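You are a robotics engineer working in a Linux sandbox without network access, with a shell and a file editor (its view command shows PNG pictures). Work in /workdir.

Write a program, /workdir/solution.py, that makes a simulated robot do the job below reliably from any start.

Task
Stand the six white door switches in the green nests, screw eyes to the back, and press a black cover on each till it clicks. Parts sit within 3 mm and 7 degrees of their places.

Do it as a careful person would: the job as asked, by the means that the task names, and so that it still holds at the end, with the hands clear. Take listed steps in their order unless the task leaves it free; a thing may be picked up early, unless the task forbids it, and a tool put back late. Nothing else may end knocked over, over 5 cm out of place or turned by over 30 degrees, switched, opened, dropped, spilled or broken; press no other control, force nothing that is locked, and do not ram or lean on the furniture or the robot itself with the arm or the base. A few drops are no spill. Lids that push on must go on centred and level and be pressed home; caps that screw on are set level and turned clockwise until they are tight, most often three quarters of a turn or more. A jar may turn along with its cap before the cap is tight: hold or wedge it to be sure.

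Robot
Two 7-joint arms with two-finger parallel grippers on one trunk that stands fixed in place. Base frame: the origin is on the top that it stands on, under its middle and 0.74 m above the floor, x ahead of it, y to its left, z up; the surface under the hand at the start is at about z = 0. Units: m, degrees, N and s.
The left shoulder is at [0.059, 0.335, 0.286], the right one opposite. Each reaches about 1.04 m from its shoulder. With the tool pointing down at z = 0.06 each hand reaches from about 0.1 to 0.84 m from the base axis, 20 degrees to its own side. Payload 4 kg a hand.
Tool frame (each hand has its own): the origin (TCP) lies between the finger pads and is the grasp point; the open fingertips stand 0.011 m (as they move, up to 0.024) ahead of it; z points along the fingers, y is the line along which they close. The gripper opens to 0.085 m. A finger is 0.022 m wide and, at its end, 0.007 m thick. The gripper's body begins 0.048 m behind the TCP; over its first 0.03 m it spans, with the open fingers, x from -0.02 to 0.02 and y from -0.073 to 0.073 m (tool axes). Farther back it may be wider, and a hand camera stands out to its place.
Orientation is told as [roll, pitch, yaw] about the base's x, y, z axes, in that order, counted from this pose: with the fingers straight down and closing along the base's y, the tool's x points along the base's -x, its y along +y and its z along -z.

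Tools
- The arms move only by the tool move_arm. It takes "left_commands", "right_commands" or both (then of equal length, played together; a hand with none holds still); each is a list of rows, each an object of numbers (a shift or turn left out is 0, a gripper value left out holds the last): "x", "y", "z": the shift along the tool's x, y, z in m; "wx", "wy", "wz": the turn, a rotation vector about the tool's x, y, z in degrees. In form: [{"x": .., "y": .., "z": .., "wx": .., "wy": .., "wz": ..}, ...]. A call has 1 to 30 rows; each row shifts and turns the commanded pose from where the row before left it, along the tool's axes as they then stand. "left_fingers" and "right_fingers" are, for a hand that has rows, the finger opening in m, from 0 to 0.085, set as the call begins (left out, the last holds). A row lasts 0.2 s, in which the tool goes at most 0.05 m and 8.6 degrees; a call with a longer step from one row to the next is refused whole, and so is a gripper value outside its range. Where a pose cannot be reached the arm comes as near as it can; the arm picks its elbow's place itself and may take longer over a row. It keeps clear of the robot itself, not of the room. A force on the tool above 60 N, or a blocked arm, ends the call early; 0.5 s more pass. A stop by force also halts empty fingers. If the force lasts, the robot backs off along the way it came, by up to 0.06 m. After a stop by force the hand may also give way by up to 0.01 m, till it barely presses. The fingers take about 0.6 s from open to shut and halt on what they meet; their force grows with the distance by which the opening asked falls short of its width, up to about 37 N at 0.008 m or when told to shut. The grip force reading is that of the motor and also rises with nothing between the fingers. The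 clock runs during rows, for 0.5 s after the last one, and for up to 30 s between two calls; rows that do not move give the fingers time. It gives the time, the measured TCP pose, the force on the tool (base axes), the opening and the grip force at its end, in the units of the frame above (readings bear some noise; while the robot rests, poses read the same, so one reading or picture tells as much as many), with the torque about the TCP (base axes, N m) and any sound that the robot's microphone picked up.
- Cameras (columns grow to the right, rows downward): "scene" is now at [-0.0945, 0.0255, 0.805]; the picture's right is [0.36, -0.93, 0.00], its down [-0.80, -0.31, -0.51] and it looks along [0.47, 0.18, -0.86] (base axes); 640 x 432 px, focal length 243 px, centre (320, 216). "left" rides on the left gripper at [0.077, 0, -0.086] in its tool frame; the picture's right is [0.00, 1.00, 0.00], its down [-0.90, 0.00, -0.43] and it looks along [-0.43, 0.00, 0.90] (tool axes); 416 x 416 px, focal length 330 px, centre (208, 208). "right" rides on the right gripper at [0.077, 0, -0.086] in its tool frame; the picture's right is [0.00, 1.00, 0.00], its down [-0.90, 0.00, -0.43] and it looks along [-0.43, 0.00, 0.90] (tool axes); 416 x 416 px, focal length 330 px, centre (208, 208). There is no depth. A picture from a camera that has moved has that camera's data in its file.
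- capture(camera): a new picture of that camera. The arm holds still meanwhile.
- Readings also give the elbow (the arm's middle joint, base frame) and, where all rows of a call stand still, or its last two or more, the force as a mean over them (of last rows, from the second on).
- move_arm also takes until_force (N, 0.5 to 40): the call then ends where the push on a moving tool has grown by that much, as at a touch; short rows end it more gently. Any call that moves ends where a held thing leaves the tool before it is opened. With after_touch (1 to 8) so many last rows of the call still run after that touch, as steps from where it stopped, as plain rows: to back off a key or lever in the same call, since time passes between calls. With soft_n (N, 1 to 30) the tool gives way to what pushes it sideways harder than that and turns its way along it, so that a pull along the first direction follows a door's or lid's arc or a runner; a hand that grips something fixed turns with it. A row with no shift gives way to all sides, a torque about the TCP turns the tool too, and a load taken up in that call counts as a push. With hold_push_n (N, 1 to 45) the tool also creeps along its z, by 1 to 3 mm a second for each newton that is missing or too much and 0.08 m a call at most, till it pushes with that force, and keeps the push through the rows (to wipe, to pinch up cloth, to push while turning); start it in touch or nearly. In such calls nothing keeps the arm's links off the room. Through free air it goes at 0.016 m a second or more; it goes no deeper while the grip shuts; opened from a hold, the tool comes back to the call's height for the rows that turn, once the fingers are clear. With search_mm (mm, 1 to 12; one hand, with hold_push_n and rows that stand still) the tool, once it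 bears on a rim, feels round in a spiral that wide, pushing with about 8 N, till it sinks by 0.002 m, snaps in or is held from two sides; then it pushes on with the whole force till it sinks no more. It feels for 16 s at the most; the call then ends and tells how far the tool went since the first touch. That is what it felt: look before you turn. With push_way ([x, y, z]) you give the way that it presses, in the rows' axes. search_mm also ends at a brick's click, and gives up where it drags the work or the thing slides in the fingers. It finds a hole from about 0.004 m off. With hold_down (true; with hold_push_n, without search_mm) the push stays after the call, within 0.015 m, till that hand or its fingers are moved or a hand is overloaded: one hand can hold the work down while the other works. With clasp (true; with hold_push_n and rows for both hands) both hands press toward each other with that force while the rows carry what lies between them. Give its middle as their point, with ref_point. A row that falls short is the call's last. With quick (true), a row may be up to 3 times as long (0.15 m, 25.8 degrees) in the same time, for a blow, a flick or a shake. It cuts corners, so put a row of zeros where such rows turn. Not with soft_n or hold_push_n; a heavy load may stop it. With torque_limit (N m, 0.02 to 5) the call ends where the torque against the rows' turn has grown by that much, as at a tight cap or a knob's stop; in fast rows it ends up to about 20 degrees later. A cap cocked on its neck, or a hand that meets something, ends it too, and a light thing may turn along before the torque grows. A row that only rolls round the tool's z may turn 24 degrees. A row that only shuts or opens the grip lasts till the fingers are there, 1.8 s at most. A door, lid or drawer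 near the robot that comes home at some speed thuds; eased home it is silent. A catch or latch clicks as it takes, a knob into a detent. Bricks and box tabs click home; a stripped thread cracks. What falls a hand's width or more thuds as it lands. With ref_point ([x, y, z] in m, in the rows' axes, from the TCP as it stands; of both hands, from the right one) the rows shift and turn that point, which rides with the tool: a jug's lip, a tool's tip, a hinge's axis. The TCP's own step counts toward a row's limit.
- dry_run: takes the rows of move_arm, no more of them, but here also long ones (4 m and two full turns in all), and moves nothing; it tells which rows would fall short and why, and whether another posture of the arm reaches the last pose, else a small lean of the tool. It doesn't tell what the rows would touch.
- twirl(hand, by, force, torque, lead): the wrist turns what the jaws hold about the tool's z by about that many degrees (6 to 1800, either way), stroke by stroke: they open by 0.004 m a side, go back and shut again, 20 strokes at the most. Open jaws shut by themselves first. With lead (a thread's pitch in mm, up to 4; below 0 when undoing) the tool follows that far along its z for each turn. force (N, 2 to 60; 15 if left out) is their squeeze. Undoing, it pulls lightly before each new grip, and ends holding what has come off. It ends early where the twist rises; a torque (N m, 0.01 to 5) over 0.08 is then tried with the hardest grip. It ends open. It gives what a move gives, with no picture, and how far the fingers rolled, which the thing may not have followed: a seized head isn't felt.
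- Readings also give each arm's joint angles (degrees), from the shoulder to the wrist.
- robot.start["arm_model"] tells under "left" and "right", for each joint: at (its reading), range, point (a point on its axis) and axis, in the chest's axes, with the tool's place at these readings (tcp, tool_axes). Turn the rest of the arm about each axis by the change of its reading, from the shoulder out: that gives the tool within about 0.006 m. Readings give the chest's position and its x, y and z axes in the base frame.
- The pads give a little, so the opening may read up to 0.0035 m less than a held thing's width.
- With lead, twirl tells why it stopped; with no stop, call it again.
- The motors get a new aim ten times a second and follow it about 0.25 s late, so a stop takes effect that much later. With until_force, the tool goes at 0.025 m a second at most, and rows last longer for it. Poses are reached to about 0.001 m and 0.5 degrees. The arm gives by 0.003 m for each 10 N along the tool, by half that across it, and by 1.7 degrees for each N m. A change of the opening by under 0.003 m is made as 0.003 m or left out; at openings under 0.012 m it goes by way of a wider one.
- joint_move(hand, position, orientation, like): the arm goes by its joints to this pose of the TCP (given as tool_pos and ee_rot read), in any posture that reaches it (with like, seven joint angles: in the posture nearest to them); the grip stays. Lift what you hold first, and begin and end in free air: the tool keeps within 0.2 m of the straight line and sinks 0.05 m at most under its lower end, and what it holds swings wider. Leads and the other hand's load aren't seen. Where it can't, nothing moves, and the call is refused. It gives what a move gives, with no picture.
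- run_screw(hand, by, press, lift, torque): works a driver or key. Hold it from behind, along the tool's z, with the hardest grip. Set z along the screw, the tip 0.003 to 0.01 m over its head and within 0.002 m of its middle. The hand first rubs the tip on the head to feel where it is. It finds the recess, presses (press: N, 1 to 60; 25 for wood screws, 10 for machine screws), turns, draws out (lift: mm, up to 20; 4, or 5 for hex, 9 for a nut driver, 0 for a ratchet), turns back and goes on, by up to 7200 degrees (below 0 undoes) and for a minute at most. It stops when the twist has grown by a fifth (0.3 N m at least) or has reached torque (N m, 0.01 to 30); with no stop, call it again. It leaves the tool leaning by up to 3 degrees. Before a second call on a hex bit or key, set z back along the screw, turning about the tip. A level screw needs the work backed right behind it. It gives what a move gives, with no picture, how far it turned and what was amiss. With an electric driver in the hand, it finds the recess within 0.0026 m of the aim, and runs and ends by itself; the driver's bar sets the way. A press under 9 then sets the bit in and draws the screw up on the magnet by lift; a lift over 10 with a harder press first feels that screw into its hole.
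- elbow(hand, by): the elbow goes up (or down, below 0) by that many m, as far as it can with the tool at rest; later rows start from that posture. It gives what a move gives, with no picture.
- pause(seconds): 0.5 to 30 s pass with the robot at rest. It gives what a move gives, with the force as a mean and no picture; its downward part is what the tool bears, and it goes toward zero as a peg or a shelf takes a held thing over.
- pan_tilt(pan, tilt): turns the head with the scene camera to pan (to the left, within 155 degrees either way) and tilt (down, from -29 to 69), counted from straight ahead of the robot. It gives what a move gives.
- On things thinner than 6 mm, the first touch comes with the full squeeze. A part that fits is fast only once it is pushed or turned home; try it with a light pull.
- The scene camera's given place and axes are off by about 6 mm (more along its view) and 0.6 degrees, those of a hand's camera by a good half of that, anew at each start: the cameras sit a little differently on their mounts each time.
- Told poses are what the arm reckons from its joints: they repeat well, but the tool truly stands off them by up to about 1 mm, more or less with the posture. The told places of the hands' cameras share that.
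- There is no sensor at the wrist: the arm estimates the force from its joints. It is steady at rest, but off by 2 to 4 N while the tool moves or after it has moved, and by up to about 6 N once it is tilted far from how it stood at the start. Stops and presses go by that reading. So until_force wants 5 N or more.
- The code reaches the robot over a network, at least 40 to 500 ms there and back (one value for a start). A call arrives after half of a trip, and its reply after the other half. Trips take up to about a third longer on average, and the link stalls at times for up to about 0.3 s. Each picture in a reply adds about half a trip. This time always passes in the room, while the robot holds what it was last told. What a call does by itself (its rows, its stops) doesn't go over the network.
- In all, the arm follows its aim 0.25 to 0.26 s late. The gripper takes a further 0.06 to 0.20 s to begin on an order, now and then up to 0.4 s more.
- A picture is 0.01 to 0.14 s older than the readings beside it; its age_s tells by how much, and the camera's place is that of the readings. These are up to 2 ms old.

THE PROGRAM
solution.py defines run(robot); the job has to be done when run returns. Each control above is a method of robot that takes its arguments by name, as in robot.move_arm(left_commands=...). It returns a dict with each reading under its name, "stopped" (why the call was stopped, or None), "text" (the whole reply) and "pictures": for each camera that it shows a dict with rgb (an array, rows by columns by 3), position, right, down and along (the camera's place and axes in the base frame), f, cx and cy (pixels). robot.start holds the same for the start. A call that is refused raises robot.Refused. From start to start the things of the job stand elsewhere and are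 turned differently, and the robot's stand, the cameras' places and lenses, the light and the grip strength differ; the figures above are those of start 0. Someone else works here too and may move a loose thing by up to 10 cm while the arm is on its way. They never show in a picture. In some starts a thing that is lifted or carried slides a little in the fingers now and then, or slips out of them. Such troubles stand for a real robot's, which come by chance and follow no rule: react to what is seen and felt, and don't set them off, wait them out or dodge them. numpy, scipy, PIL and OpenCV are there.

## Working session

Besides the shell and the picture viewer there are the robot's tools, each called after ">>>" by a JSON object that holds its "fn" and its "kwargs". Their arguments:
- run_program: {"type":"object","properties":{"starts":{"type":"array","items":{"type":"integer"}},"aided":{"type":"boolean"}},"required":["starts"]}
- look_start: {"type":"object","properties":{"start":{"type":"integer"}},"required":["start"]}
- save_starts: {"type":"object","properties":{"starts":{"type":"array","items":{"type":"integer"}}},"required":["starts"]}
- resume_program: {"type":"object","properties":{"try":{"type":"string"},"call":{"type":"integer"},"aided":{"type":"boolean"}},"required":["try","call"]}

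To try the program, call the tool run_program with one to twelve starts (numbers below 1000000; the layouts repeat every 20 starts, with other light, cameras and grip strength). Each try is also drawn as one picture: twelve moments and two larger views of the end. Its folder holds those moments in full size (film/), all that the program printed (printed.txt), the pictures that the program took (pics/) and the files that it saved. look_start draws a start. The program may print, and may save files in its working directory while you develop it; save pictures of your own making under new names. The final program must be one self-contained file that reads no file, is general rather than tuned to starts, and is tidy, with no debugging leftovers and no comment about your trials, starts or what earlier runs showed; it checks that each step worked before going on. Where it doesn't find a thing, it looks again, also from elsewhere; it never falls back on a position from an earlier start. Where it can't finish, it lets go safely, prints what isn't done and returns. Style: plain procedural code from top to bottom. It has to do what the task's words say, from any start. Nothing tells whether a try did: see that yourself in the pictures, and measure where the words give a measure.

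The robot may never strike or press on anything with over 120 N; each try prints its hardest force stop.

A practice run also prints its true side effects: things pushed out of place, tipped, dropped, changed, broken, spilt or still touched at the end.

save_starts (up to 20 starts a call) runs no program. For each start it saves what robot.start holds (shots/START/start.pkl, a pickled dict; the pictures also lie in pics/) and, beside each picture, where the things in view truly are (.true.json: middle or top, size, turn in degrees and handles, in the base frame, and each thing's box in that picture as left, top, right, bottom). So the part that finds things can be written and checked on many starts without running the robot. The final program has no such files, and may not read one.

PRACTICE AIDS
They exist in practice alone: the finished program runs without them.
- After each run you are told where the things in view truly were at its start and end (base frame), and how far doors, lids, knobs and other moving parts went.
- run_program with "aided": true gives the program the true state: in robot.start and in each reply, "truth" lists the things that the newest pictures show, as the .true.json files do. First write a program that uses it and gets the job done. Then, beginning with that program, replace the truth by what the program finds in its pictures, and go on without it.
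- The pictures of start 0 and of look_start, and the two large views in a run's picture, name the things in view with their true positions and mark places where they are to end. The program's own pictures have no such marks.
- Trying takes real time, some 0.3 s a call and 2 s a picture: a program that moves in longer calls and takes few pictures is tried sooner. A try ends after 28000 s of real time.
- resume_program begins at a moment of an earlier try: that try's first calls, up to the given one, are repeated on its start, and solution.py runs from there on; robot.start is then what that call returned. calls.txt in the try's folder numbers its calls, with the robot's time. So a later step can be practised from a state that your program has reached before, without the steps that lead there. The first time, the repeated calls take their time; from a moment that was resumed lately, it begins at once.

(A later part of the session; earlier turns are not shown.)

```bash
cd /workdir && cat src/4_job.py
```

```text
# ---------------------------------------------------------------- the job

SURVEY = [(120, 520), (380, 430), (410, 150), (130, 170), (160, -110), (410, -110)]
APPROACH = 45


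def survey(variant=0):
    """Look over the whole bench ahead for the fixture and the parts."""
    pics = [pic for pic in (view(spot, 440, variant) for spot in SURVEY) if pic]
    if job.fixture is None:
        find_fixture(pics)
    if job.fixture is not None:
        for pic in pics:
            take_stock(pic)


def look_around(place):
    """Look round a place, from farther off and from other sides, until all parts are accounted for."""
    for variant, distance in ((0, 280), (1, 440), (1, 280)):
        pic = view(place, distance, variant)
        if pic:
            take_stock(pic)
            if all(sum(part.kind is kind for part in sum(job.fitted, job.loose)) >= len(NESTS) for kind in (SWITCH, COVER)):
                break


def open_nests(kind):
    return [nest for nest, parts in enumerate(job.fitted) if len(parts) == (0 if kind is SWITCH else 1)]


def seat_pose(kind, nest):
    return job.fixture @ NESTS[nest] @ kind.seat


def candidates(kind):
    """The loose parts nearest to the fixture, as many as are needed; the farthest to the left come first."""
    parts = sorted((part for part in job.loose if part.kind is kind), key=lambda part: length(middle(part) - job.fixture[:3, 3]))
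    return sorted(parts[:len(open_nests(kind))], key=lambda part: -length(middle(part) - SHOULDER["right"]))


def hands_for(part):
    return sorted(SIDE, key=lambda hand: abs(length(middle(part)[:2] - SHOULDER[hand][:2]) - 450) + 150 * (hand in job.parked))


def can_hold(hand, pose, hold, heights):
    """Whether a hand has the reach and the room to grip or let go of a part at this pose."""
    tool = pose @ hold.pose
    return (tool[2, 2] < -0.5 and in_reach(hand, tool) and in_reach(hand, raised(tool, APPROACH))
            and all(room(heights, hand_points(round(opening)), tool) > 0.3 for opening in (hold.opening, hold.width)))


def can_take(hand, part, hold, heights):
    """Like can_hold, and the camera has to look down on the part."""
    return (part.pose @ hold.pose @ MOUNT)[2, 2] < -0.64 and can_hold(hand, part.pose, hold, heights)


def nests_for(kind, hand, hold, heights):
    return [nest for nest in open_nests(kind) if can_hold(hand, seat_pose(kind, nest), hold, heights)]


def fitting_plans(part, heights, around_nests):
    """Ways to take a part straight into a nest."""
    for hold, hand in product(part.kind.fitting, hands_for(part)):
        if can_take(hand, part, hold, heights):
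            for nest in nests_for(part.kind, hand, hold, around_nests)[:3]:
                yield Record(part=part, hand=hand, grasp=hold, nest=nest, target=seat_pose(part.kind, nest))


def shifting_grasps(part):
    """Grasps of a part as it lies, the most upright first, with the fingertips clear of what it lies on."""
    floor = apply(part.pose, part.kind.shape.hull)[:, 2].min()
    for lean, play, (centre, axis, width), slide, side in product((0, 15, -15, 30, -30, 42, -42, 50, -50, 58, -58), PLAYS,
                                                                  part.kind.pinches, (0, 7, -7), (1, -1)):
        across, centre = side * part.pose[:3, axis], apply(part.pose, centre)
        level = unit(np.cross(across, -UP))
        axes = np.c_[level, across, np.cross(level, across)] @ turn(y=lean)
        tip = centre + axes @ (slide, 0, 5)
        tip[2] = max(tip[2], floor + 1.4 + 11 * abs(axes[2, 0]) + (width + play + 14) / 2 * abs(across[2]))
        aside, _, depth = (tip - centre) @ axes
        if abs(across[2]) < 0.2 and abs(aside) < 10 and depth > 1.5:
            yield grasp(apply(inv(part.pose), tip), part.pose[:3, :3].T @ axes, width, play)


def free_spots(part, heights, around_nests):
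    """Places on open bench, each with a turn, from which a part can be fitted; the nearest to the fixture first."""
    kind, clear = part.kind, cv2.dilate(heights, disc(22)) < 1
    ways = [(hand, hold) for hand, hold in product(SIDE, kind.fitting[:2]) if nests_for(kind, hand, hold, around_nests)]
    places = [apply(job.fixture, (x, y, 0)) for x, y in sorted(product(span(240, 30), span(330, 30)), key=length)]
    places = [place for place in places if clear[tuple(cells(place)[::-1])] and length(place - middle(part)) > 40]
    return [(place, yaw) for place, yaw in product(places[:80:2], range(0, 360, 45))
            if any(can_hold(hand, resting(kind, turn(z=yaw) @ kind.rests[0], place), hold, heights) for hand, hold in ways)]


def shifting_plans(part, heights, around_nests):
    """Ways to lay a part down where, and the way up, that it can be fitted from."""
    spots, grasps = free_spots(part, heights, around_nests), list(shifting_grasps(part))
    for release, hold, hand in product(part.kind.releases, grasps, hands_for(part)):
        if (release @ hold.pose[:3, :3])[2, 2] < -0.6 and can_take(hand, part, hold, heights):
            poses = (raised(resting(part.kind, turn(z=yaw) @ release, place), 2) for place, yaw in spots)
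            for pose in islice((pose for pose in poses if can_hold(hand, pose, hold, heights)), 0, 12, 4):
                yield Record(part=part, hand=hand, grasp=hold, nest=None, target=pose)


def choose_plan(kind):
    """The first plan for which the whole way is clear and in reach: into a nest if possible, else to a better place."""
    around_nests = height_map(without=[parts[0] for parts in job.fitted if parts and kind is COVER])
    for plans, part in product((fitting_plans, shifting_plans), candidates(kind)):
        heights = height_map(without=[part])
        for plan in islice(plans(part, heights, around_nests), 30):
            hand, hold = plan.hand, plan.grasp
            take, put = part.pose @ hold.pose, plan.target @ hold.pose
            over = raised(take, APPROACH)
            fetch = next(routes(hand, job.aim[hand], over, carried_points(hold.opening), heights), None)
            load = carried_points(hold.width, kind, inv(hold.pose))
            bring = fetch and next(routes(hand, over, raised(put, APPROACH), load, heights), None)
            if bring:
                make_way_for(hand)
                if rehearse(hand, fetch + [[take], [over]] + bring + [[put]]):
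                    note("PLAN", kind.name, hand, "nest", plan.nest, "part", part.pose, "tool", take, "to", put, hold.width, hold.opening)  #D
                    return plan
    return None


def holding(hand):
    return job.held is not None and grip_width(hand) > 4


def pick(plan):
    """Look at the part from just above, grip it and lift it; says whether it is in the hand."""
    hand, hold, planned = plan.hand, plan.grasp, plan.part
    if hand not in job.calibrated:
        view(middle(planned), 400, hands=[hand])
        return False
    set_fingers(hand, hold.opening)
    if not travel(hand, raised(planned.pose @ hold.pose, APPROACH)):
        return False
    pic = capture(hand)
    take_stock(pic)
    part = next((part for part in job.loose if part.seen is pic and length(middle(part) - middle(planned)) < 16), None)
    if part is None:
        note("not there")  #D
        job.loose = [part for part in job.loose if part is not planned]
        look_around(middle(planned))
        return False
    if part.kind is not planned.kind or not close(part.pose, planned.pose, 10, 15):
        return False
    take = part.pose @ hold.pose
    if room(height_map(without=[part]), hand_points(hold.opening), take) < -1:
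        return False
    if go_straight(hand, raised(take, 22)) and feel_to(hand, take):
        set_fingers(hand, 0)
        note("  grip", round(grip_width(hand), 1), job.reading[hand + "_grasp_force"], "err", (tool_pose(hand) - take)[:3, 3].round(1))  #D
        if abs(grip_width(hand) - hold.width) < 3:
            job.loose = [other for other in job.loose if other is not part]
            pose = inv(tool_pose(hand)) @ part.pose
            job.held = Record(kind=part.kind, grasp=hold, pose=inv(hold.pose))
            job.held.pose[[0, 2], 3] = pose[[0, 2], 3]
            go_straight(hand, raised(take, APPROACH))
            return True
        set_fingers(hand, hold.opening)
    go_straight(hand, raised(job.aim[hand], APPROACH))
    return False


def let_go(hand):
    """Open the fingers and lift the hand clear."""
    set_fingers(hand, max(job.held.grasp.opening, round(grip_width(hand))))
    job.held = None
    go_straight(hand, raised(job.aim[hand], APPROACH))


def line_up(plan, shift):
    """Bring the held part over its target, going by a picture of both; gives the tool's pose at the target."""
    hand, kind = plan.hand, job.held.kind
    for _ in range(4):
        if not holding(hand):
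            break
        pic = capture(hand)
        held = find_in_hand(pic)
        if held is None or not refit_fixture(pic):
            break
        put = seat_pose(kind, plan.nest) @ frame(shift) @ inv(held)
        over = raised(put, kind.hover)
        settled = close(pic.tool, over, 3.5, 2)
        if not (go_straight(hand, raised(over, max(0, job.aim[hand][2, 3] - over[2, 3] - 3))) and feel_to(hand, over)):
            break
        if settled:
            return put
    return None


def insert_switch(hand, put):
    """Lower the switch into its pocket; says whether it reached the bottom."""
    feel_to(hand, raised(put, -2), stride=4)
    note("  insert", (tool_pose(hand) - put)[:3, 3].round(1), job.reading[hand + "_contact_force"])  #D
    return tool_pose(hand)[2, 3] - put[2, 3] < 3


def press_cover(hand, put):
    """Set the cover on its switch and press ever harder; says whether it clicked."""
    job.heard = ""
    feel_to(hand, raised(put, 2), stride=4)
    start = job.aim[hand]
    for depth in range(6, 28, 3):
        pressed = move(hand, line(job.aim[hand], raised(start, -depth), 1.5))
        note("  press", depth, (tool_pose(hand) - put)[:3, 3].round(1), job.reading[hand + "_contact_force"], job.heard)  #D
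        too_high = tool_pose(hand)[2, 3] - put[2, 3] > 5
        if not pressed or too_high or "snap" in job.heard or job.reading[hand + "_contact_force"][2] > 34:
            break
    move(hand, line(job.aim[hand], raised(start, tool_pose(hand)[2, 3] - start[2, 3]), 5))
    return "snap" in job.heard


def fit(plan):
    """Bring the held part into its nest. After a miss it tries a little ahead and behind; says whether the part is home."""
    hand, kind = plan.hand, job.held.kind
    put = plan.target @ inv(job.held.pose)
    if not travel(hand, raised(put, APPROACH)):
        return False
    feel_to(hand, raised(put, kind.hover + 2))
    for shift in (0, 1.5, -1.5, 3, -3):
        put = line_up(plan, (shift, 0, 0))
        if put is None:
            break
        if (insert_switch if kind is SWITCH else press_cover)(hand, put):
            return True
        go_straight(hand, raised(put, kind.hover))
    go_straight(hand, raised(job.aim[hand], APPROACH - kind.hover))
    return False


def lay_down(hand, pose):
    """Lower the held part onto the bench at this pose and let go; says whether it got there."""
    put = pose @ inv(job.held.pose)
    if not (holding(hand) and travel(hand, raised(put, APPROACH))):
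        return False
    feel_to(hand, raised(put, -2), stride=4)
    let_go(hand)
    return True


def deliver(plan):
    """Carry the held part to its target, or else back to where it lay, and see where it has ended."""
    hand, kind = plan.hand, job.held.kind
    if plan.nest is not None and fit(plan):
        let_go(hand)
        pic = capture(hand)
        refit_fixture(pic)
        pose = find_in_nest(pic, kind, plan.nest)
        if pose is not None:
            job.fitted[plan.nest].append(Record(kind=kind, pose=pose))
            return
        note("NOT SEATED")  #D
        raise Stop  #D
    for pose in [plan.target] * (plan.nest is None) + [plan.part.pose]:
        if lay_down(hand, pose):
            if pose is plan.part.pose: note("DELIVERY FAILED")  #D
            look_around(apply(pose, kind.middle))
            return
    note("LOST", holding(hand), tool_pose(hand))  #D
    place = tool_pose(hand)[:3, 3]
    capture(hand)
    job.held = None
    go_straight(hand, raised(job.aim[hand], APPROACH))
    look_around(place)


def fit_all(kind):
    """Fit parts of one kind until no nest is open for them, or nothing more can be done."""
    searches = 0
    for _ in range(30):
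        if not open_nests(kind):
            break
        plan = choose_plan(kind)
        if plan is None:
            searches += 1
            if searches > 2:
                break
            note("NO PLAN", [part.pose for part in candidates(kind)])  #D
            survey(searches)
        elif pick(plan):
            deliver(plan)


def run(robot):
    robot = debug_begin(robot)  #D
    vars(job).update(robot=robot, reading=robot.start, heard="", parked=set(), calibrated=set(), held=None, loose=[],
                     fixture=None, fitted=[[] for _ in NESTS], free=np.zeros(MAP_SIZE, bool), mount=dict.fromkeys(SIDE, MOUNT))
    job.aim = {hand: tool_pose(hand) for hand in SIDE}
    survey()
    if job.fixture is not None:
        for kind in (SWITCH, COVER):
            fit_all(kind)
    for hand in SIDE:
        park(hand)
    switches, covers = (sum(len(parts) > level for parts in job.fitted) for level in (0, 1))
    print(f"{switches} of 6 switches stand in their nests, and {covers} of 6 covers are pressed on.")
```

```bash
cd /workdir && cat src/1_shapes.py
```

```text
"""Stand six door switches in the nests of the fixture and press a cover on each.

Lengths are in mm and angles in degrees. A pose is a 4 x 4 matrix, in the base frame unless said otherwise.
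Things are found by fitting the edges of their known shapes to the pictures of the hand cameras.
"""
import math
from functools import lru_cache
from itertools import islice, product
from types import SimpleNamespace as Record

import cv2
import numpy as np
from scipy.spatial import KDTree
from scipy.spatial.transform import Rotation


# ---------------------------------------------------------------- poses

def turn(x=0.0, y=0.0, z=0.0):
    return Rotation.from_euler("xyz", [x, y, z], degrees=True).as_matrix()


def frame(place=(0, 0, 0), axes=None):
    pose = np.eye(4)
    pose[:3, 3] = place
    if axes is not None:
        pose[:3, :3] = axes
    return pose


def inv(pose):
    return frame(-pose[:3, :3].T @ pose[:3, 3], pose[:3, :3].T)


def apply(pose, points):
    return np.asarray(points, float) @ pose[:3, :3].T + pose[:3, 3]


def raised(pose, by):
    return frame((0, 0, by)) @ pose


def nudge(step):
    """The pose change for a shift and a rotation vector."""
    return frame(step[:3], Rotation.from_rotvec(step[3:], degrees=True).as_matrix())


def gap(start, end):
    """The shift and the rotation vector from one pose to another, in the axes of the first."""
    change = inv(start) @ end
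    return np.r_[change[:3, 3], Rotation.from_matrix(change[:3, :3]).as_rotvec(degrees=True)]


def close(one, other, mm, degrees):
    step = gap(one, other)
    return length(step[:3]) <= mm and length(step[3:]) <= degrees


def length(vectors):
    return np.linalg.norm(vectors, axis=-1)


def unit(vectors):
    return vectors / np.maximum(length(vectors), 1e-9)[..., None]


def swing(start, end):
    """The rotation vector that takes one direction to another by the shortest way."""
    axis = np.cross(start, end)
    return unit(axis) * math.degrees(math.atan2(length(axis), np.dot(start, end)))


# ---------------------------------------------------------------- shapes

UP = np.array([0.0, 0.0, 1.0])


def rect(x0, x1, half):
    return np.array([[x0, -half], [x1, -half], [x1, half], [x0, half]], float)


def arc(x, y, radius, start=0, end=337.5, count=16):
    angles = np.radians(np.linspace(start, end, count))
    return np.c_[x + radius * np.cos(angles), y + radius * np.sin(angles)]


def at_height(outline, z):
    return np.c_[outline, np.full(len(outline), float(z))]


def solid(outline, z0, z1, upper=None, show=("bottom", "top", "side"), skip=lambda a, b: False):
    """A convex piece over an anticlockwise outline. An edge is its two ends and the normals of its two faces."""
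    low, high = at_height(outline, z0), at_height(outline if upper is None else upper, z1)
    side = unit(np.cross(np.roll(low, -1, 0) - low, high - low))
    edges = []
    for i in range(len(low)):
        kinds = dict(bottom=(low[i - 1], low[i], -UP, side[i - 1]), top=(high[i - 1], high[i], UP, side[i - 1]),
                     side=(low[i], high[i], side[i - 1], side[i]))
        edges += [kinds[name] for name in show if not skip(*kinds[name][:2])]
    planes = np.r_[np.c_[side, (side * low).sum(1)], [[0, 0, 1, z1], [0, 0, -1, -z0]]]
    return Record(edges=edges, planes=[planes], corners=[np.r_[low, high]])


def rim(outline, z):
    """The outline of a hole in a level face."""
    points = at_height(outline, z)
    return Record(edges=[(points[i - 1], points[i], UP, 0 * UP) for i in range(len(points))], planes=[], corners=[])


def moved(piece, pose):
    axes, place = pose[:3, :3], pose[:3, 3]
    return Record(edges=[(apply(pose, a), apply(pose, b), axes @ m, axes @ n) for a, b, m, n in piece.edges],
                  planes=[np.c_[p[:, :3] @ axes.T, p[:, 3] + p[:, :3] @ axes.T @ place] for p in piece.planes],
                  corners=[apply(pose, corners) for corners in piece.corners])


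def shape_of(pieces, spacing):
    """Join pieces into a shape: points along its edges, and its convex bodies as planes and as corners."""
    rows = []
    for a, b, m, n in (edge for piece in pieces for edge in piece.edges):
        count = max(1, round(length(b - a) / spacing))
        rows += [np.r_[a + (b - a) * (i + 0.5) / count, unit(b - a), m, n] for i in range(count)]
    rows = np.array(rows)
    corners = [c for piece in pieces for c in piece.corners]
    return Record(points=rows[:, :3], ways=rows[:, 3:6], normals=(rows[:, 6:9], rows[:, 9:]), corners=corners,
                  planes=[p for piece in pieces for p in piece.planes], hull=np.vstack(corners))


NESTS = [frame((x, y, 0)) for x in (37, -37) for y in (54, 0, -54)]
PLATE = rect(-71.4, 79.6, 87.5)
PLATE_TOP = 10.0


def fixture_shape():
    """The origin is on the bench under the middle of the six pockets; x points to the pins that bear the eyes."""
    nest = [solid(rect(-17.8, 17.8, 12), PLATE_TOP, 26, skip=lambda a, b: min(a[0], b[0]) > 0 and a[2] < 25),
            rim(rect(-13.8, 13.8, 8.9), 26),
            solid(rect(17.8, 30, 12), PLATE_TOP, 21, skip=lambda a, b: max(a[0], b[0]) < 19),
            solid(arc(23.7, 0, 4.25), 21, 34.3, show=["top"])]
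    plate = solid(PLATE, 0, PLATE_TOP, show=["top", "side"])
    return shape_of([plate] + [moved(piece, place) for place in NESTS for piece in nest], 2.0)


def switch_shape():
    """The origin is under the middle of the body; x points to the screw eye and z along the plunger."""
    flange = np.r_[[[-13.2, -8.7]], arc(21.9, 0, 8.7, -90, 90, 13), [[-13.2, 8.7]]]
    return shape_of([
        solid(rect(-11.5, 0.9, 6.8), 0, 24.5, show=["bottom", "side"], skip=lambda a, b: a[0] > 0 and b[2] > 20),
        solid(rect(0.88, 0.9, 6.8), 0, 6.5, show=["side"], skip=lambda a, b: a[0] < 0.89),
        solid(rect(0.9, 3.8, 6.8), 8.2, 24.5, show=[]),
        solid(rect(3.8, 11.5, 6.8), 6.5, 24.5, show=["bottom", "side"], skip=lambda a, b: a[0] < 4 and b[2] > 20),
        solid(flange, 24.5, 26),
        rim(arc(22.4, 0, 3.5), 26),
        solid(rect(-11.9, 8.9, 7.2), 26, 27.3, show=["top"]),
        solid(arc(-4.6, 0, 2.6), 27.3, 38.5)], 1.0)


def cover_shape():
    """The origin is under the middle; x points to the hole and z along the boot."""
    square_end = np.r_[arc(-20.4, 6.6, 4.2, 90, 180, 5), arc(-20.4, -6.6, 4.2, 180, 270, 5), [[0.4, -10.8], [0.4, 10.8]]]
    round_end = np.r_[[[0.4, -10.8]], arc(13.9, 0, 10.8, -90, 90, 13), [[0.4, 10.8]]]
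    return shape_of([
        solid(square_end, 0, 5.6, skip=lambda a, b: min(a[0], b[0]) > 0),
        solid(round_end, 0, 6.8, skip=lambda a, b: max(a[0], b[0]) < 1 and a[2] < 1),
        rim(arc(13.8, 0, 4.8), 6.8),
        solid(arc(-13.6, 0, 10.7), 5.6, 9, show=[]),
        solid(arc(-13.6, 0, 10.7), 9, 15.4, arc(-13.6, 0, 5.65), show=["bottom", "side"]),
        solid(arc(-13.6, 0, 4.9), 15.4, 18.7, show=["top", "side"])], 1.0)


def fingertip(opening):
    """How far the fingertips stand ahead of the TCP."""
    return math.sqrt(57.15 ** 2 - (opening / 2 - 5.5) ** 2) - 32.4


@lru_cache(None)
def pads_shape(opening):
    """The two finger pads, in the tool frame."""
    tip, inner, outer = fingertip(opening), opening / 2 + 0.2, opening / 2 + 6.85
    root = tip - 37.4
    outline = np.r_[[[-10.9, root], [10.9, root]], arc(6, tip - 4.9, 4.9, 0, 90, 4), arc(-6, tip - 4.9, 4.9, 90, 180, 4)]
    pieces = []
    for side in (1, -1):
        pad = solid(outline, *sorted((side * inner, side * outer)),
                    skip=lambda a, b: min(a[0], b[0]) < (10.8 if a[2] == b[2] == side * outer else 0 if a[2] != b[2] else -99))
        seam = side * (inner + 1.5)
        pad.edges.append((np.array([10.9, root, seam]), np.array([10.9, tip - 4.9, seam]), np.eye(3)[0], 0 * UP))
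        pieces.append(moved(pad, frame(axes=turn(90))))
    return shape_of(pieces, 1.0)


def finger_pieces(opening):
    """Bodies that enclose the fingers, their links and the palm, in the tool frame."""
    tip, y = fingertip(opening), opening / 2
    knuckle = 60 + 13 * math.sin(opening / 54)
    outlines = [([(y, tip - 38), (y + 7.2, tip - 38), (y + 7.2, tip), (y, tip)], 11),
                ([(y + 7, tip - 40), (y + 15, tip - 40), (y + 13.5, tip - 6), (y + 7, tip - 6)], 8),
                ([(6, -85), (45, -92), (knuckle, -78), (y + 31, tip - 44), (y + 10, tip - 36), (y, tip - 42)], 20)]
    across = frame(axes=[[0, 0, 1], [1, 0, 0], [0, 1, 0]])
    finger = [moved(solid(np.array(outline, float), -half, half), across) for outline, half in outlines]
    return finger + [moved(piece, frame(axes=turn(z=180))) for piece in finger] + [solid(rect(-20, 20, 26), -100, -48)]


@lru_cache(None)
def fingers_shape(opening):
    return shape_of(finger_pieces(opening), 4.0)


@lru_cache(None)
def hand_points(opening):
    """Points all over the gripper, its cameras and the wrist, in the tool frame."""
    rest = [solid(arc(0, 0, 41), -250, -98), solid(arc(0, 0, 52), -360, -250),
            solid(rect(35, 97, 18), -125, -82), solid(rect(30, 80, 48), -172, -135)]
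    fingers = fingers_shape(opening)
    return np.r_[fingers.points, fingers.hull, shape_of(rest, 10.0).points]


# ---------------------------------------------------------------- what is known of the robot and the parts

DOWN = np.diag([-1.0, 1.0, -1.0])
MOUNT = frame((77, 0, -86), turn(y=-25.5) @ turn(z=90))
SIDE = dict(left=1, right=-1)
SHOULDER = {hand: np.array([60.0, 330.0 * side, 286.0]) for hand, side in SIDE.items()}
WRIST = np.array([0.0, 0.0, -309.0])
PARKING = dict(left=40, right=0)
OPEN = 85
PLAYS = (15, 7)


def grasp(tip, axes, width, play):
    """A way to hold a part: the pose of the tool in the part's frame when the fingertips end at tip."""
    return Record(pose=frame(tip - axes[:, 2] * fingertip(width), axes), width=width, opening=round(width + play))


def fitting_grasps(leans, tip_x, tip_z, width):
    """Grasps that close along a part's y, with the wrist leaning along its x and the camera on either side."""
    return [grasp(np.array([tip_x(lean), 0, tip_z + 11 * abs(math.sin(math.radians(lean)))]),
                  turn(y=lean) @ DOWN @ turn(z=flip), width, play) for play, flip, lean in product(PLAYS, (0, 180), leans)]


FIXTURE = fixture_shape()

# seat: the pose in its nest; hover: the height over it at which the part is still free to move sideways;
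# rests: how it can lie on the bench, the usual way first; releases: tilts from which it settles in the usual way;
# fitting: grasps to fit it with; pinches: middle, axis and width of the pairs of faces by which it can be shifted.
SWITCH = Record(name="switch", shape=switch_shape(), middle=np.array([2.0, 0, 17]), seat=frame((0.4, 0, PLATE_TOP)), hover=21,
                rests=[turn(y=43), turn(y=-94), turn(x=95), turn(x=-95), turn(y=160)],
                releases=[turn(y=43), turn(y=5), turn(y=65)],
                fitting=fitting_grasps((-15, -24, -33, -43, -5), lambda lean: 0.5, 17.8, 17.6),
                pinches=[((0.5, 0, 25), 1, 17.6), ((14, 0, 25), 1, 17.6), ((8.7, 0, 25), 0, 43.8)])
COVER = Record(name="cover", shape=cover_shape(), middle=np.array([-2.0, 0, 6]), seat=frame((9.2, 0, 33)), hover=19,
               rests=[turn(), turn(y=162), turn(x=100), turn(x=-100)],
               releases=[turn(), turn(x=25), turn(x=-25), turn(y=58), turn(y=-58)],
               fitting=fitting_grasps((0, -10, 10), lambda lean: -3 - 0.15 * lean, 1.4, 22.4),
               pinches=[((-3, 0, 4), 1, 22.4), ((0, 0, 4), 0, 49.5), ((-14, 0, 4), 1, 22.4), ((8, 0, 4), 1, 22.4)])

job = Record()
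```

```bash
cd /workdir && cat src/2_vision.py
```

```text
# ---------------------------------------------------------------- fitting shapes to pictures

def picture(shot, hand, tool, opening):
    """A picture with its brightness evened out, the pixels that aren't blue bench, and the edges by direction."""
    rgb = cv2.GaussianBlur(shot["rgb"].astype(np.float32), (0, 0), 0.5)
    red, green, blue = np.moveaxis(cv2.GaussianBlur(rgb, (0, 0), 0.7), 2, 0)
    tint = (blue - red) / (blue + red + 10)
    bluish = (tint > 0.6 * np.percentile(tint, 95)) & (blue > green) & (blue > 0.6 * np.percentile(blue, 90))
    bench_tint, bench_blue = (np.median(tint[bluish]), np.median(blue[bluish])) if bluish.any() else (1.0, 255.0)
    other = np.maximum((0.8 - tint / bench_tint) / 0.4, (0.55 - blue / bench_blue) / 0.25)
    greens = green > 1.06 * np.maximum(red, blue) + 2
    rgb *= 200 / bench_blue
    soft = cv2.GaussianBlur(np.sqrt(rgb + 8), (0, 0), 0.6)
    lines = cv2.Canny(np.clip(soft * 12, 0, 255).astype(np.uint8), 18, 30, L2gradient=True) > 0
    return Record(hand=hand, tool=tool, opening=opening, camera=tool @ job.mount[hand], rgb=rgb, greens=greens,
                  other=(other > 0.5) | greens, edges=edge_maps(soft), lines=lines, size=np.array(blue.shape[::-1]),
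                  focal=shot["f"], centre=np.array([shot["cx"], shot["cy"]]) - 0.5)


def edge_maps(soft):
    """How clearly each pixel lies on an edge, for eight directions of the edge's normal."""
    across, down = (cv2.Sobel(soft, cv2.CV_32F, *order, scale=1 / 8) for order in ((1, 0), (0, 1)))
    slope = [length(across * math.cos(angle) + down * math.sin(angle)) for angle in np.arange(8) * math.pi / 8]
    return np.array([cv2.GaussianBlur(np.tanh(np.maximum(slope[i] - slope[i - 4], 0) / 0.5), (0, 0), 0.6) for i in range(8)])


def project(pic, points):
    """Pixels of points that are given in the camera's frame."""
    return points[..., :2] / np.maximum(points[..., 2:], 1) * pic.focal + pic.centre


def pixel_normals(pic, points, ways):
    along = unit(project(pic, points + 0.1 * ways) - project(pic, points))
    return np.stack([-along[..., 1], along[..., 0]], -1)


def on_level(pic, pixels, z):
    """Where the rays through pixels meet the height z."""
    flat = (np.asarray(pixels, float) - pic.centre) / pic.focal
    rays = np.concatenate([flat, np.ones_like(flat[..., :1])], -1) @ pic.camera[:3, :3].T
    return pic.camera[:3, 3] + rays * (z - pic.camera[2, 3]) / np.minimum(rays[..., 2:], -0.05)


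def hidden(points, eye, shape):
    """Which points have a body of the shape between them and the eye."""
    behind = np.zeros(len(points), bool)
    for planes in shape.planes:
        rate = (eye - points) @ planes[:, :3].T
        part = (planes[:, 3] - 0.1 - points @ planes[:, :3].T) / np.where(np.abs(rate) < 1e-9, 1e-9, rate)
        enter, leave = np.where(rate < 0, part, -np.inf).max(1), np.where(rate >= 0, part, np.inf).min(1)
        behind |= (enter < leave) & (leave > 0) & (enter < 1)
    return behind


def visible(pic, shape, pose, blockers):
    """The indices of the shape's edge points that the picture shows. A blocker is a shape and its pose."""
    eye = apply(inv(pose), pic.camera[:3, 3])
    sight = unit(eye - shape.points)
    first, second = ((sight * normal).sum(1) for normal in shape.normals)
    crease = (shape.normals[0] * shape.normals[1]).sum(1) < 0.8
    pixels = project(pic, apply(inv(pic.camera) @ pose, shape.points))
    index = np.flatnonzero(((first * second < 0) | crease & (np.maximum(first, second) > 0))
                           & (np.abs((sight * shape.ways).sum(1)) < 0.97)
                           & (pixels > 4).all(1) & (pixels < pic.size - 5).all(1))
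    for other, place in [(shape, pose)] + blockers:
        index = index[~hidden(apply(inv(place) @ pose, shape.points[index]), apply(inv(place), pic.camera[:3, 3]), other)]
    return index


def edge_score(pic, points, ways):
    """How well edge points in the camera's frame lie on edges of the picture, from 0 to 1."""
    normals = pixel_normals(pic, points, ways)
    direction = np.rint(np.arctan2(normals[..., 1], normals[..., 0]) * 8 / math.pi).astype(int) % 8
    pixels = np.clip(np.rint(project(pic, points)), 0, pic.size - 1).astype(int)
    return pic.edges[direction, pixels[..., 1], pixels[..., 0]].sum(-1) / max(points.shape[-2], 30)


def find_edges(pic, points, ways, reach):
    """For each point, the nearest clear edge within reach pixels along its normal: place, normal and weight."""
    pixels, normals = project(pic, points), pixel_normals(pic, points, ways)
    offsets = np.arange(-reach - 1.5, reach + 1.51, 0.5)
    profile = 0
    for aside in (-1, 0, 1):
        grid = ((pixels + aside * normals[:, ::-1] * (1, -1))[:, None] + offsets[:, None] * normals[:, None]).astype(np.float32)
        profile = profile + cv2.remap(pic.rgb, grid[..., 0], grid[..., 1], cv2.INTER_CUBIC, borderMode=cv2.BORDER_REPLICATE) / 3
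    slope, offsets = length(profile[:, 3:] - profile[:, :-3]), (offsets[3:] + offsets[:-3]) / 2
    inner = slope[:, 1:-1]
    worth = np.sqrt(inner) * np.exp(-(offsets[1:-1] / reach) ** 2) * (inner >= slope[:, :-2]) * (inner > slope[:, 2:])
    best = worth.argmax(1) + 1
    before, peak, after = (slope[np.arange(len(best)), best + k] for k in (-1, 0, 1))
    weights = np.clip((peak - 4) / 14, 0, 1) * (worth.max(1) > 0)
    offset = offsets[best] + np.clip(0.25 * (before - after) / np.minimum(before - 2 * peak + after, -1e-6), -0.5, 0.5)
    return pixels + offset[:, None] * normals, normals, weights


def refine(pics, shape, pose, pivot, spread, blockers, start=(0,) * 6, reaches=(4, 3, 2, 1.5)):
    """Pull a shape onto the edges of the pictures; gives its pose and its edge score.

    It shifts and turns in the pivot's frame, where spread says how uncertain the given pose is.
    """
    step, local, prior = np.array(start, float), inv(pivot) @ pose, np.diag(1 / np.square(spread))
    views = []
    for pic in pics:
        index = visible(pic, shape, pivot @ nudge(step) @ local, blockers(pic))
        if len(index) > 20:
            views.append((pic, inv(pic.camera) @ pivot, apply(local, shape.points[index]), shape.ways[index] @ local[:3, :3].T))

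    def in_camera(to_camera, points, ways):
        whole = to_camera @ nudge(step)
        return apply(whole, points), ways @ whole[:3, :3].T

    for reach in reaches:
        found = [find_edges(view[0], *in_camera(*view[1:]), reach) for view in views]
        for _ in range(3):
            normal_matrix, pull = prior.copy(), -prior @ step
            for (pic, to_camera, points, ways), (pixels, normals, weights) in zip(views, found):
                seen = in_camera(to_camera, points, ways)[0]
                miss = ((project(pic, seen) - pixels) * normals).sum(1)
                by_shift = np.c_[normals, -(normals * seen[:, :2]).sum(1) / seen[:, 2]] * pic.focal / seen[:, 2:]
                by_shift = by_shift @ to_camera[:3, :3]
                slopes = np.c_[by_shift, np.radians(np.cross(points @ nudge(step)[:3, :3].T, by_shift))]
                weighted = slopes.T * (0.7 * weights / (1 + (miss / (0.3 * reach)) ** 2) ** 2)
                normal_matrix, pull = normal_matrix + weighted @ slopes, pull - weighted @ miss
            step += np.linalg.solve(normal_matrix, pull)
    scores = []
    for pic, *edges in views:
        points, ways = in_camera(*edges)
        pixels, _, weights = find_edges(pic, points, ways, 2)
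        scores.append((np.sqrt(weights) * np.exp(-(length(pixels - project(pic, points)) / 0.9) ** 2)).mean())
    return pivot @ nudge(step) @ local, float(np.mean(scores)) if scores else 0.0


def search(pics, shape, pose, pivot, spread, blockers, grid, tries=3):
    """Like refine, but from the best of a grid of steps, which gives the values for each of the six freedoms."""
    steps, local = np.array(list(product(*grid)), float), inv(pivot) @ pose
    turns = Rotation.from_rotvec(steps[:, 3:], degrees=True).as_matrix().transpose(0, 2, 1)
    scores = np.zeros(len(steps))
    for pic in pics:
        index = visible(pic, shape, pose, blockers(pic))
        index = index[::len(index) // 100 + 1]
        to_camera = inv(pic.camera) @ pivot
        points = apply(to_camera, apply(local, shape.points[index]) @ turns + steps[:, None, :3])
        scores += edge_score(pic, points, shape.ways[index] @ local[:3, :3].T @ turns @ to_camera[:3, :3].T)
    fits = [refine(pics, shape, pose, pivot, spread, blockers)]
    for _ in range(tries):
        best = steps[scores.argmax()]
        fits.append(refine(pics, shape, pose, pivot, spread, blockers, best, (3, 2, 2, 1.5)))
        scores[length((steps - best) / spread) < 0.6] = 0
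    return max(fits, key=lambda fit: fit[1])


def span(half, step):
    return np.arange(-half, half + 0.01, step)


def silhouette(pic, things, grow=0, corner=(0, 0), size=None):
    """The pixels that things cover, each a shape and its pose, in the whole picture or in a window of it."""
    mask = np.zeros(tuple(pic.size if size is None else size)[::-1], np.uint8)
    for shape, pose in things:
        to_camera = inv(pic.camera) @ pose
        for corners in shape.corners:
            pixels = np.clip(project(pic, apply(to_camera, corners)) - corner, -2e4, 2e4)
            cv2.fillConvexPoly(mask, cv2.convexHull(np.rint(pixels * 8).astype(np.int32)), 1, shift=3)
    return grown(mask, grow)


def grown(mask, by):
    return cv2.dilate(mask.astype(np.uint8), disc(by)) > 0


def disc(radius):
    return cv2.getStructuringElement(cv2.MORPH_ELLIPSE, (2 * radius + 1,) * 2)


# ---------------------------------------------------------------- the map of the bench

CELL = 2.0
MAP_CORNER = np.array([-300.0, -900.0])
MAP_SIZE = (900, 600)
TALLEST = 280.0


def cells(points):
    """Column and row in the map; columns run along x."""
    return np.clip((points[..., :2] - MAP_CORNER) / CELL, 0, np.array(MAP_SIZE[::-1]) - 1).astype(np.int32)


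def from_above(pic, image, z=0.0):
    """An image in the picture's pixels, laid onto the map at the height z."""
    box = np.array([[0, 0], [1, 0], [1, 1], [0, 1]]) * 100.0 + pic.centre - 50
    places = (on_level(pic, box, z)[:, :2] - MAP_CORNER) / CELL - 0.5
    warp = cv2.getPerspectiveTransform(box.astype(np.float32), places.astype(np.float32))
    return cv2.warpPerspective(image.astype(np.float32), warp, MAP_SIZE[::-1])


def large_regions(mask, area):
    _, labels, stats, _ = cv2.connectedComponentsWithStats(mask.astype(np.uint8))
    return mask & (stats[:, cv2.CC_STAT_AREA] > area)[labels]


def height_map(without=()):
    """How high things stand on the bench. Large unknown regions count as boards that rise towards the back."""
    taken = cv2.morphologyEx((~job.free).astype(np.uint8), cv2.MORPH_OPEN, disc(2)) > 0
    bench = np.flatnonzero(job.free.sum(0) > 100)
    if len(bench):
        taken[:, :bench[0] + 5] = False  # open air before the bench's front edge
    large = large_regions(taken, 6000 / CELL ** 2)
    column = np.arange(MAP_SIZE[1])
    depth = (column - np.maximum.accumulate(np.where(large, -MAP_SIZE[1], column), axis=1)) * CELL
    heights = cv2.dilate(np.where(large, np.minimum(15 + 2.75 * depth, TALLEST), 30 * taken).astype(np.float32), disc(2))
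    bodies = [apply(pose, corners) for shape, pose in fixed_things(without) + loose_things(without) for corners in shape.corners]
    bodies += [at_height(arc(*shoulder[:2], 50), 400) for shoulder in SHOULDER.values()] + [at_height(arc(0, 0, 40), 800)]
    known = np.zeros(MAP_SIZE, np.float32)
    for body in sorted(bodies, key=lambda body: body[:, 2].max()):
        cv2.fillConvexPoly(known, cv2.convexHull(cells(body)), float(body[:, 2].max()))
    return np.maximum(heights, cv2.dilate(known, disc(1)))


def room(heights, points, pose):
    """The least height of the tool's points over what is below them."""
    placed = apply(pose, points)
    column, row = cells(placed).T
    return (placed[:, 2] - heights[row, column]).min()


# ---------------------------------------------------------------- finding things

def except_for(parts, without):
    return [part for part in parts if not any(part is other for other in without)]


def fixed_things(without=()):
    if job.fixture is None:
        return []
    return [(FIXTURE, job.fixture)] + [(part.kind.shape, job.fixture @ part.pose) for part in except_for(sum(job.fitted, []), without)]


def loose_things(without=()):
    return [(part.kind.shape, part.pose) for part in except_for(job.loose, without)]


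def hand_things(pic):
    held = [(job.held.kind.shape, pic.tool @ job.held.pose)] if job.held else []
    return [(fingers_shape(round(pic.opening)), pic.tool)] + held


def calibrate(pics):
    """Find where a camera truly sits on its hand, from the pads in pictures at different openings."""
    hand, mounts = pics[0].hand, []
    for pic in pics:
        pic.camera = MOUNT
        pose, score = search([pic], pads_shape(pic.opening), np.eye(4), MOUNT, (3, 3, 6, 0.35, 0.35, 0.35), lambda _: [],
                             (span(8, 0.5), span(8, 0.5), span(15, 1.5), [0], [0], [0]))
        mounts.append((gap(MOUNT, inv(pose) @ MOUNT), score))
        note("calibrate", hand, pic.opening, mounts[-1][0].round(2), round(score, 2))  #D
    if min(score for _, score in mounts) > 0.4 and length(np.ptp([step[:3] for step, _ in mounts], axis=0)) < 1.5:
        job.mount[hand] = MOUNT @ nudge(np.mean([step for step, _ in mounts], 0))
        job.calibrated.add(hand)


def find_fixture(pics):
    """Find the pattern of the six green nests, then fit the fixture's shape there."""
    best = (0.35, None, None)
    for pic in pics:
        greens = from_above(pic, pic.greens, 22)
        for yaw in span(40, 5):
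            pattern = np.zeros((131, 131), np.float32)
            for outline, value in [(at_height(PLATE, 0), -1)] + [(apply(nest, at_height(rect(-19, 31, 13), 0)), 1) for nest in NESTS]:
                cv2.fillConvexPoly(pattern, np.rint((outline @ turn(z=yaw).T)[:, :2] / CELL + 65).astype(np.int32), value)
            pattern /= np.where(pattern > 0, (pattern > 0).sum(), (pattern < 0).sum())
            _, score, _, corner = cv2.minMaxLoc(cv2.matchTemplate(greens, pattern, cv2.TM_CCORR))
            if score > best[0]:
                best = (score, pic, frame((*(MAP_CORNER + (np.array(corner) + 65.5) * CELL), 0), turn(z=yaw)))
    score, pic, pose = best
    note("nest pattern", round(score, 2), pose)  #D
    if pic:
        pose, score = search([pic], FIXTURE, pose, pose, (6, 6, 0.5, 0.05, 0.05, 4), hand_things,
                             (span(9, 1.5), span(9, 1.5), [0], [0], [0], span(4, 1)))
        note("fixture", round(score, 2), pose)  #D
        job.fixture = pose if score > 0.3 else None


def refit_fixture(pic):
    """Bring the fixture's pose into line with this picture; says whether it was seen."""
    pose, score = refine([pic], FIXTURE, job.fixture, job.fixture, (3, 3, 1.5, 0.15, 0.15, 1),
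                         lambda pic: hand_things(pic) + fixed_things()[1:], reaches=(8, 5, 3, 2, 1.5))
    note("  refit fixture", round(score, 2), pose)  #D
    show(pic, FIXTURE, pose, hand_things(pic) + fixed_things()[1:])  #D
    if score > 0.3:
        job.fixture = pose
    return score > 0.3


def middle(part):
    return apply(part.pose, part.kind.middle)


def resting(kind, axes, place, floor=0.0):
    """The pose of a part that lies on the floor with its middle over a place."""
    origin = np.asarray(place[:2]) - (axes @ kind.middle)[:2]
    return frame((*origin, floor - (kind.shape.hull @ axes[2]).min()), axes)


def explained(pic, shape, pose, blockers, region):
    """The share of the picture's lines in a region that lie on edges of the shape."""
    points = apply(inv(pic.camera) @ pose, shape.points[visible(pic, shape, pose, blockers)])
    lines = np.argwhere(pic.lines & region)[:, ::-1]
    if len(points) == 0 or len(lines) == 0:
        return 0.0
    return float((KDTree(project(pic, points)).query(lines)[0] < math.hypot(1.1, 0.5 * pic.focal / points[0, 2])).mean())


def fit_loose(pic, kind, pose, evidence):
    """Fit a part on the bench. Its score joins the edges with how well it covers a patch that isn't bench."""
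    pivot = frame(apply(pose, kind.middle))
    pose, edges = refine([pic], kind.shape, pose, pivot, (4, 4, 0.7, 1, 1, 8), hand_things)
    mask = silhouette(pic, [(kind.shape, pose)])
    inside, around = evidence[mask], evidence[grown(mask, 4) & ~grown(mask, 1)]
    part = Record(kind=kind, pose=pose, seen=pic, score=0.0)
    if np.count_nonzero(inside) > 0.7 * max(len(inside), 30) and mask[[0, -1]].sum() + mask[:, [0, -1]].sum() == 0:
        filled, spilt = (inside > 0).sum() / np.count_nonzero(inside), (around > 0).mean()
        lines = explained(pic, kind.shape, pose, hand_things(pic), grown(mask, 3) & (evidence != 0))
        part.score = math.sqrt(edges) * lines * filled * (1 - spilt)
        part.detail = (round(edges, 2), round(lines, 2), round(float(filled), 2), round(float(spilt), 2), np.percentile(pic.rgb[mask][:, 0], [20, 50, 80]).round())  #D
    return part


def recognise(pic, box, evidence):
    """The part that best explains the patch in a box of the picture."""
    centre = box[:2] + box[2:] // 2
    place = on_level(pic, centre, 8)
    half, play = math.ceil(40 * pic.focal / apply(inv(pic.camera), place)[2]), int(box[2:].max() // 3)
    window = cv2.getRectSubPix(evidence, (2 * (half + play) + 1,) * 2, tuple(map(float, centre)))
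    guesses = []
    for kind in (SWITCH, COVER):
        for rest, yaw in product(kind.rests, range(0, 360, 15)):
            axes = turn(z=yaw) @ rest
            mask = silhouette(pic, [(kind.shape, resting(kind, axes, place))], 0, centre - half, (2 * half + 1,) * 2)
            _, score, _, spot = cv2.minMaxLoc(cv2.matchTemplate(window, mask.astype(np.float32), cv2.TM_CCORR))
            guesses.append((score, kind, resting(kind, axes, on_level(pic, centre + spot - play, 8))))
    guesses.sort(key=lambda guess: -guess[0])
    return max((fit_loose(pic, kind, pose, evidence) for _, kind, pose in guesses[:14]), key=lambda part: part.score)


def take_stock(pic):
    """Bring the list of loose parts and the map into line with a picture."""
    usable = ~silhouette(pic, hand_things(pic), 4) & ~silhouette(pic, fixed_things(), 2)
    job.free |= from_above(pic, usable & ~pic.other | silhouette(pic, fixed_things(), 3)) > 0.5
    evidence = np.where(usable, np.where(grown(pic.other & usable, 1), 1, -1), 0).astype(np.float32)

    def accept(part):
        job.loose = [other for other in job.loose if length(middle(other) - middle(part)) > 16] + [part]
        mask = silhouette(pic, [(part.kind.shape, part.pose)], 2)
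        job.free |= from_above(pic, grown(mask, 2)) > 0.5
        evidence[mask] = 0
        note("  see", part.kind.name, round(part.score, 2), part.detail, part.pose)  #D
        show(pic, part.kind.shape, part.pose, hand_things(pic))  #D

    for part in list(job.loose):
        again = fit_loose(pic, part.kind, part.pose, evidence)
        inside = evidence[silhouette(pic, [(part.kind.shape, part.pose)])]
        if again.score > SURE:
            accept(again)
        elif len(inside) > 100 and (inside < 0).mean() > 0.6:
            job.loose = [other for other in job.loose if other is not part]
            note("  gone", part.kind.name, part.pose)  #D

    patches = cv2.morphologyEx((evidence > 0).astype(np.uint8), cv2.MORPH_OPEN, disc(2))
    count, labels, stats, centres = cv2.connectedComponentsWithStats(patches)
    for label in range(1, count):
        mm_per_pixel = apply(inv(pic.camera), on_level(pic, centres[label], 8))[2] / pic.focal
        box, area = stats[label, :4], stats[label, 4] * mm_per_pixel ** 2
        whole = (box[:2] > 0).all() and (box[:2] + box[2:] < pic.size).all()
        if whole and 250 < area < 3500 and box[2:].max() * mm_per_pixel < 120 and mm_per_pixel < 1.6:
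            part = recognise(pic, box, evidence)
            if part.score > LIKELY:
                accept(part)
            elif not (silhouette(pic, loose_things()) & (labels == label)).any() and (evidence[grown(labels == label, 2)] != 0).all():
                job.free &= from_above(pic, labels == label) < 0.5
                note("  unknown", part.kind.name, round(part.score, 2), getattr(part, "detail", ""), round(area), part.pose)  #D


SURE, LIKELY = 0.5, 0.42


def find_in_hand(pic):
    """The pose of the held part in the tool frame, or None. It counts as having slid only if the picture clearly says so."""
    part = job.held
    pivot, blockers = pic.tool @ frame((0, 0, fingertip(part.grasp.width) - 4)), [(pads_shape(round(pic.opening, 1)), pic.tool)]
    (near, near_score), (far, far_score) = (
        search([pic], part.kind.shape, pic.tool @ part.pose, pivot, (mm, 0.3, mm, 0.5, degrees, 0.5), lambda _: blockers, grid)
        for mm, degrees, grid in ((0.4, 0.5, (span(1, 0.5), [0], span(1, 0.5), [0], [0], [0])),
                                  (3, 5, (span(12, 1), [0], span(12, 1), [0], span(36, 3), [0]))))
    note("  in hand", *[(round(s, 2), gap(pivot, p @ inv(pic.tool @ part.pose) @ pivot).round(1)) for p, s in ((near, near_score), (far, far_score))], "SLID" * (far_score > near_score + 0.1))  #D
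    if far_score > near_score + 0.1:
        near, part.pose = far, inv(pic.tool) @ far
    show(pic, part.kind.shape, near, blockers)  #D
    return inv(pic.tool) @ near if max(near_score, far_score) > 0.42 else None


def find_in_nest(pic, kind, nest):
    """The part's pose on the fixture if the picture shows it seated in this nest."""
    seat = job.fixture @ NESTS[nest] @ kind.seat
    blockers = hand_things(pic) + fixed_things()
    pose, score = refine([pic], kind.shape, seat, seat @ frame(kind.middle), (1.5, 1.5, 1.5, 3, 3, 3), lambda _: blockers,
                         reaches=(5, 3, 2, 1.5))
    note("  in nest", kind.name, nest, round(score, 2), gap(seat, pose).round(2))  #D
    show(pic, kind.shape, pose, blockers)  #D
    return inv(job.fixture) @ pose if score > 0.3 and close(seat, pose, 2.5, 5) else None
```

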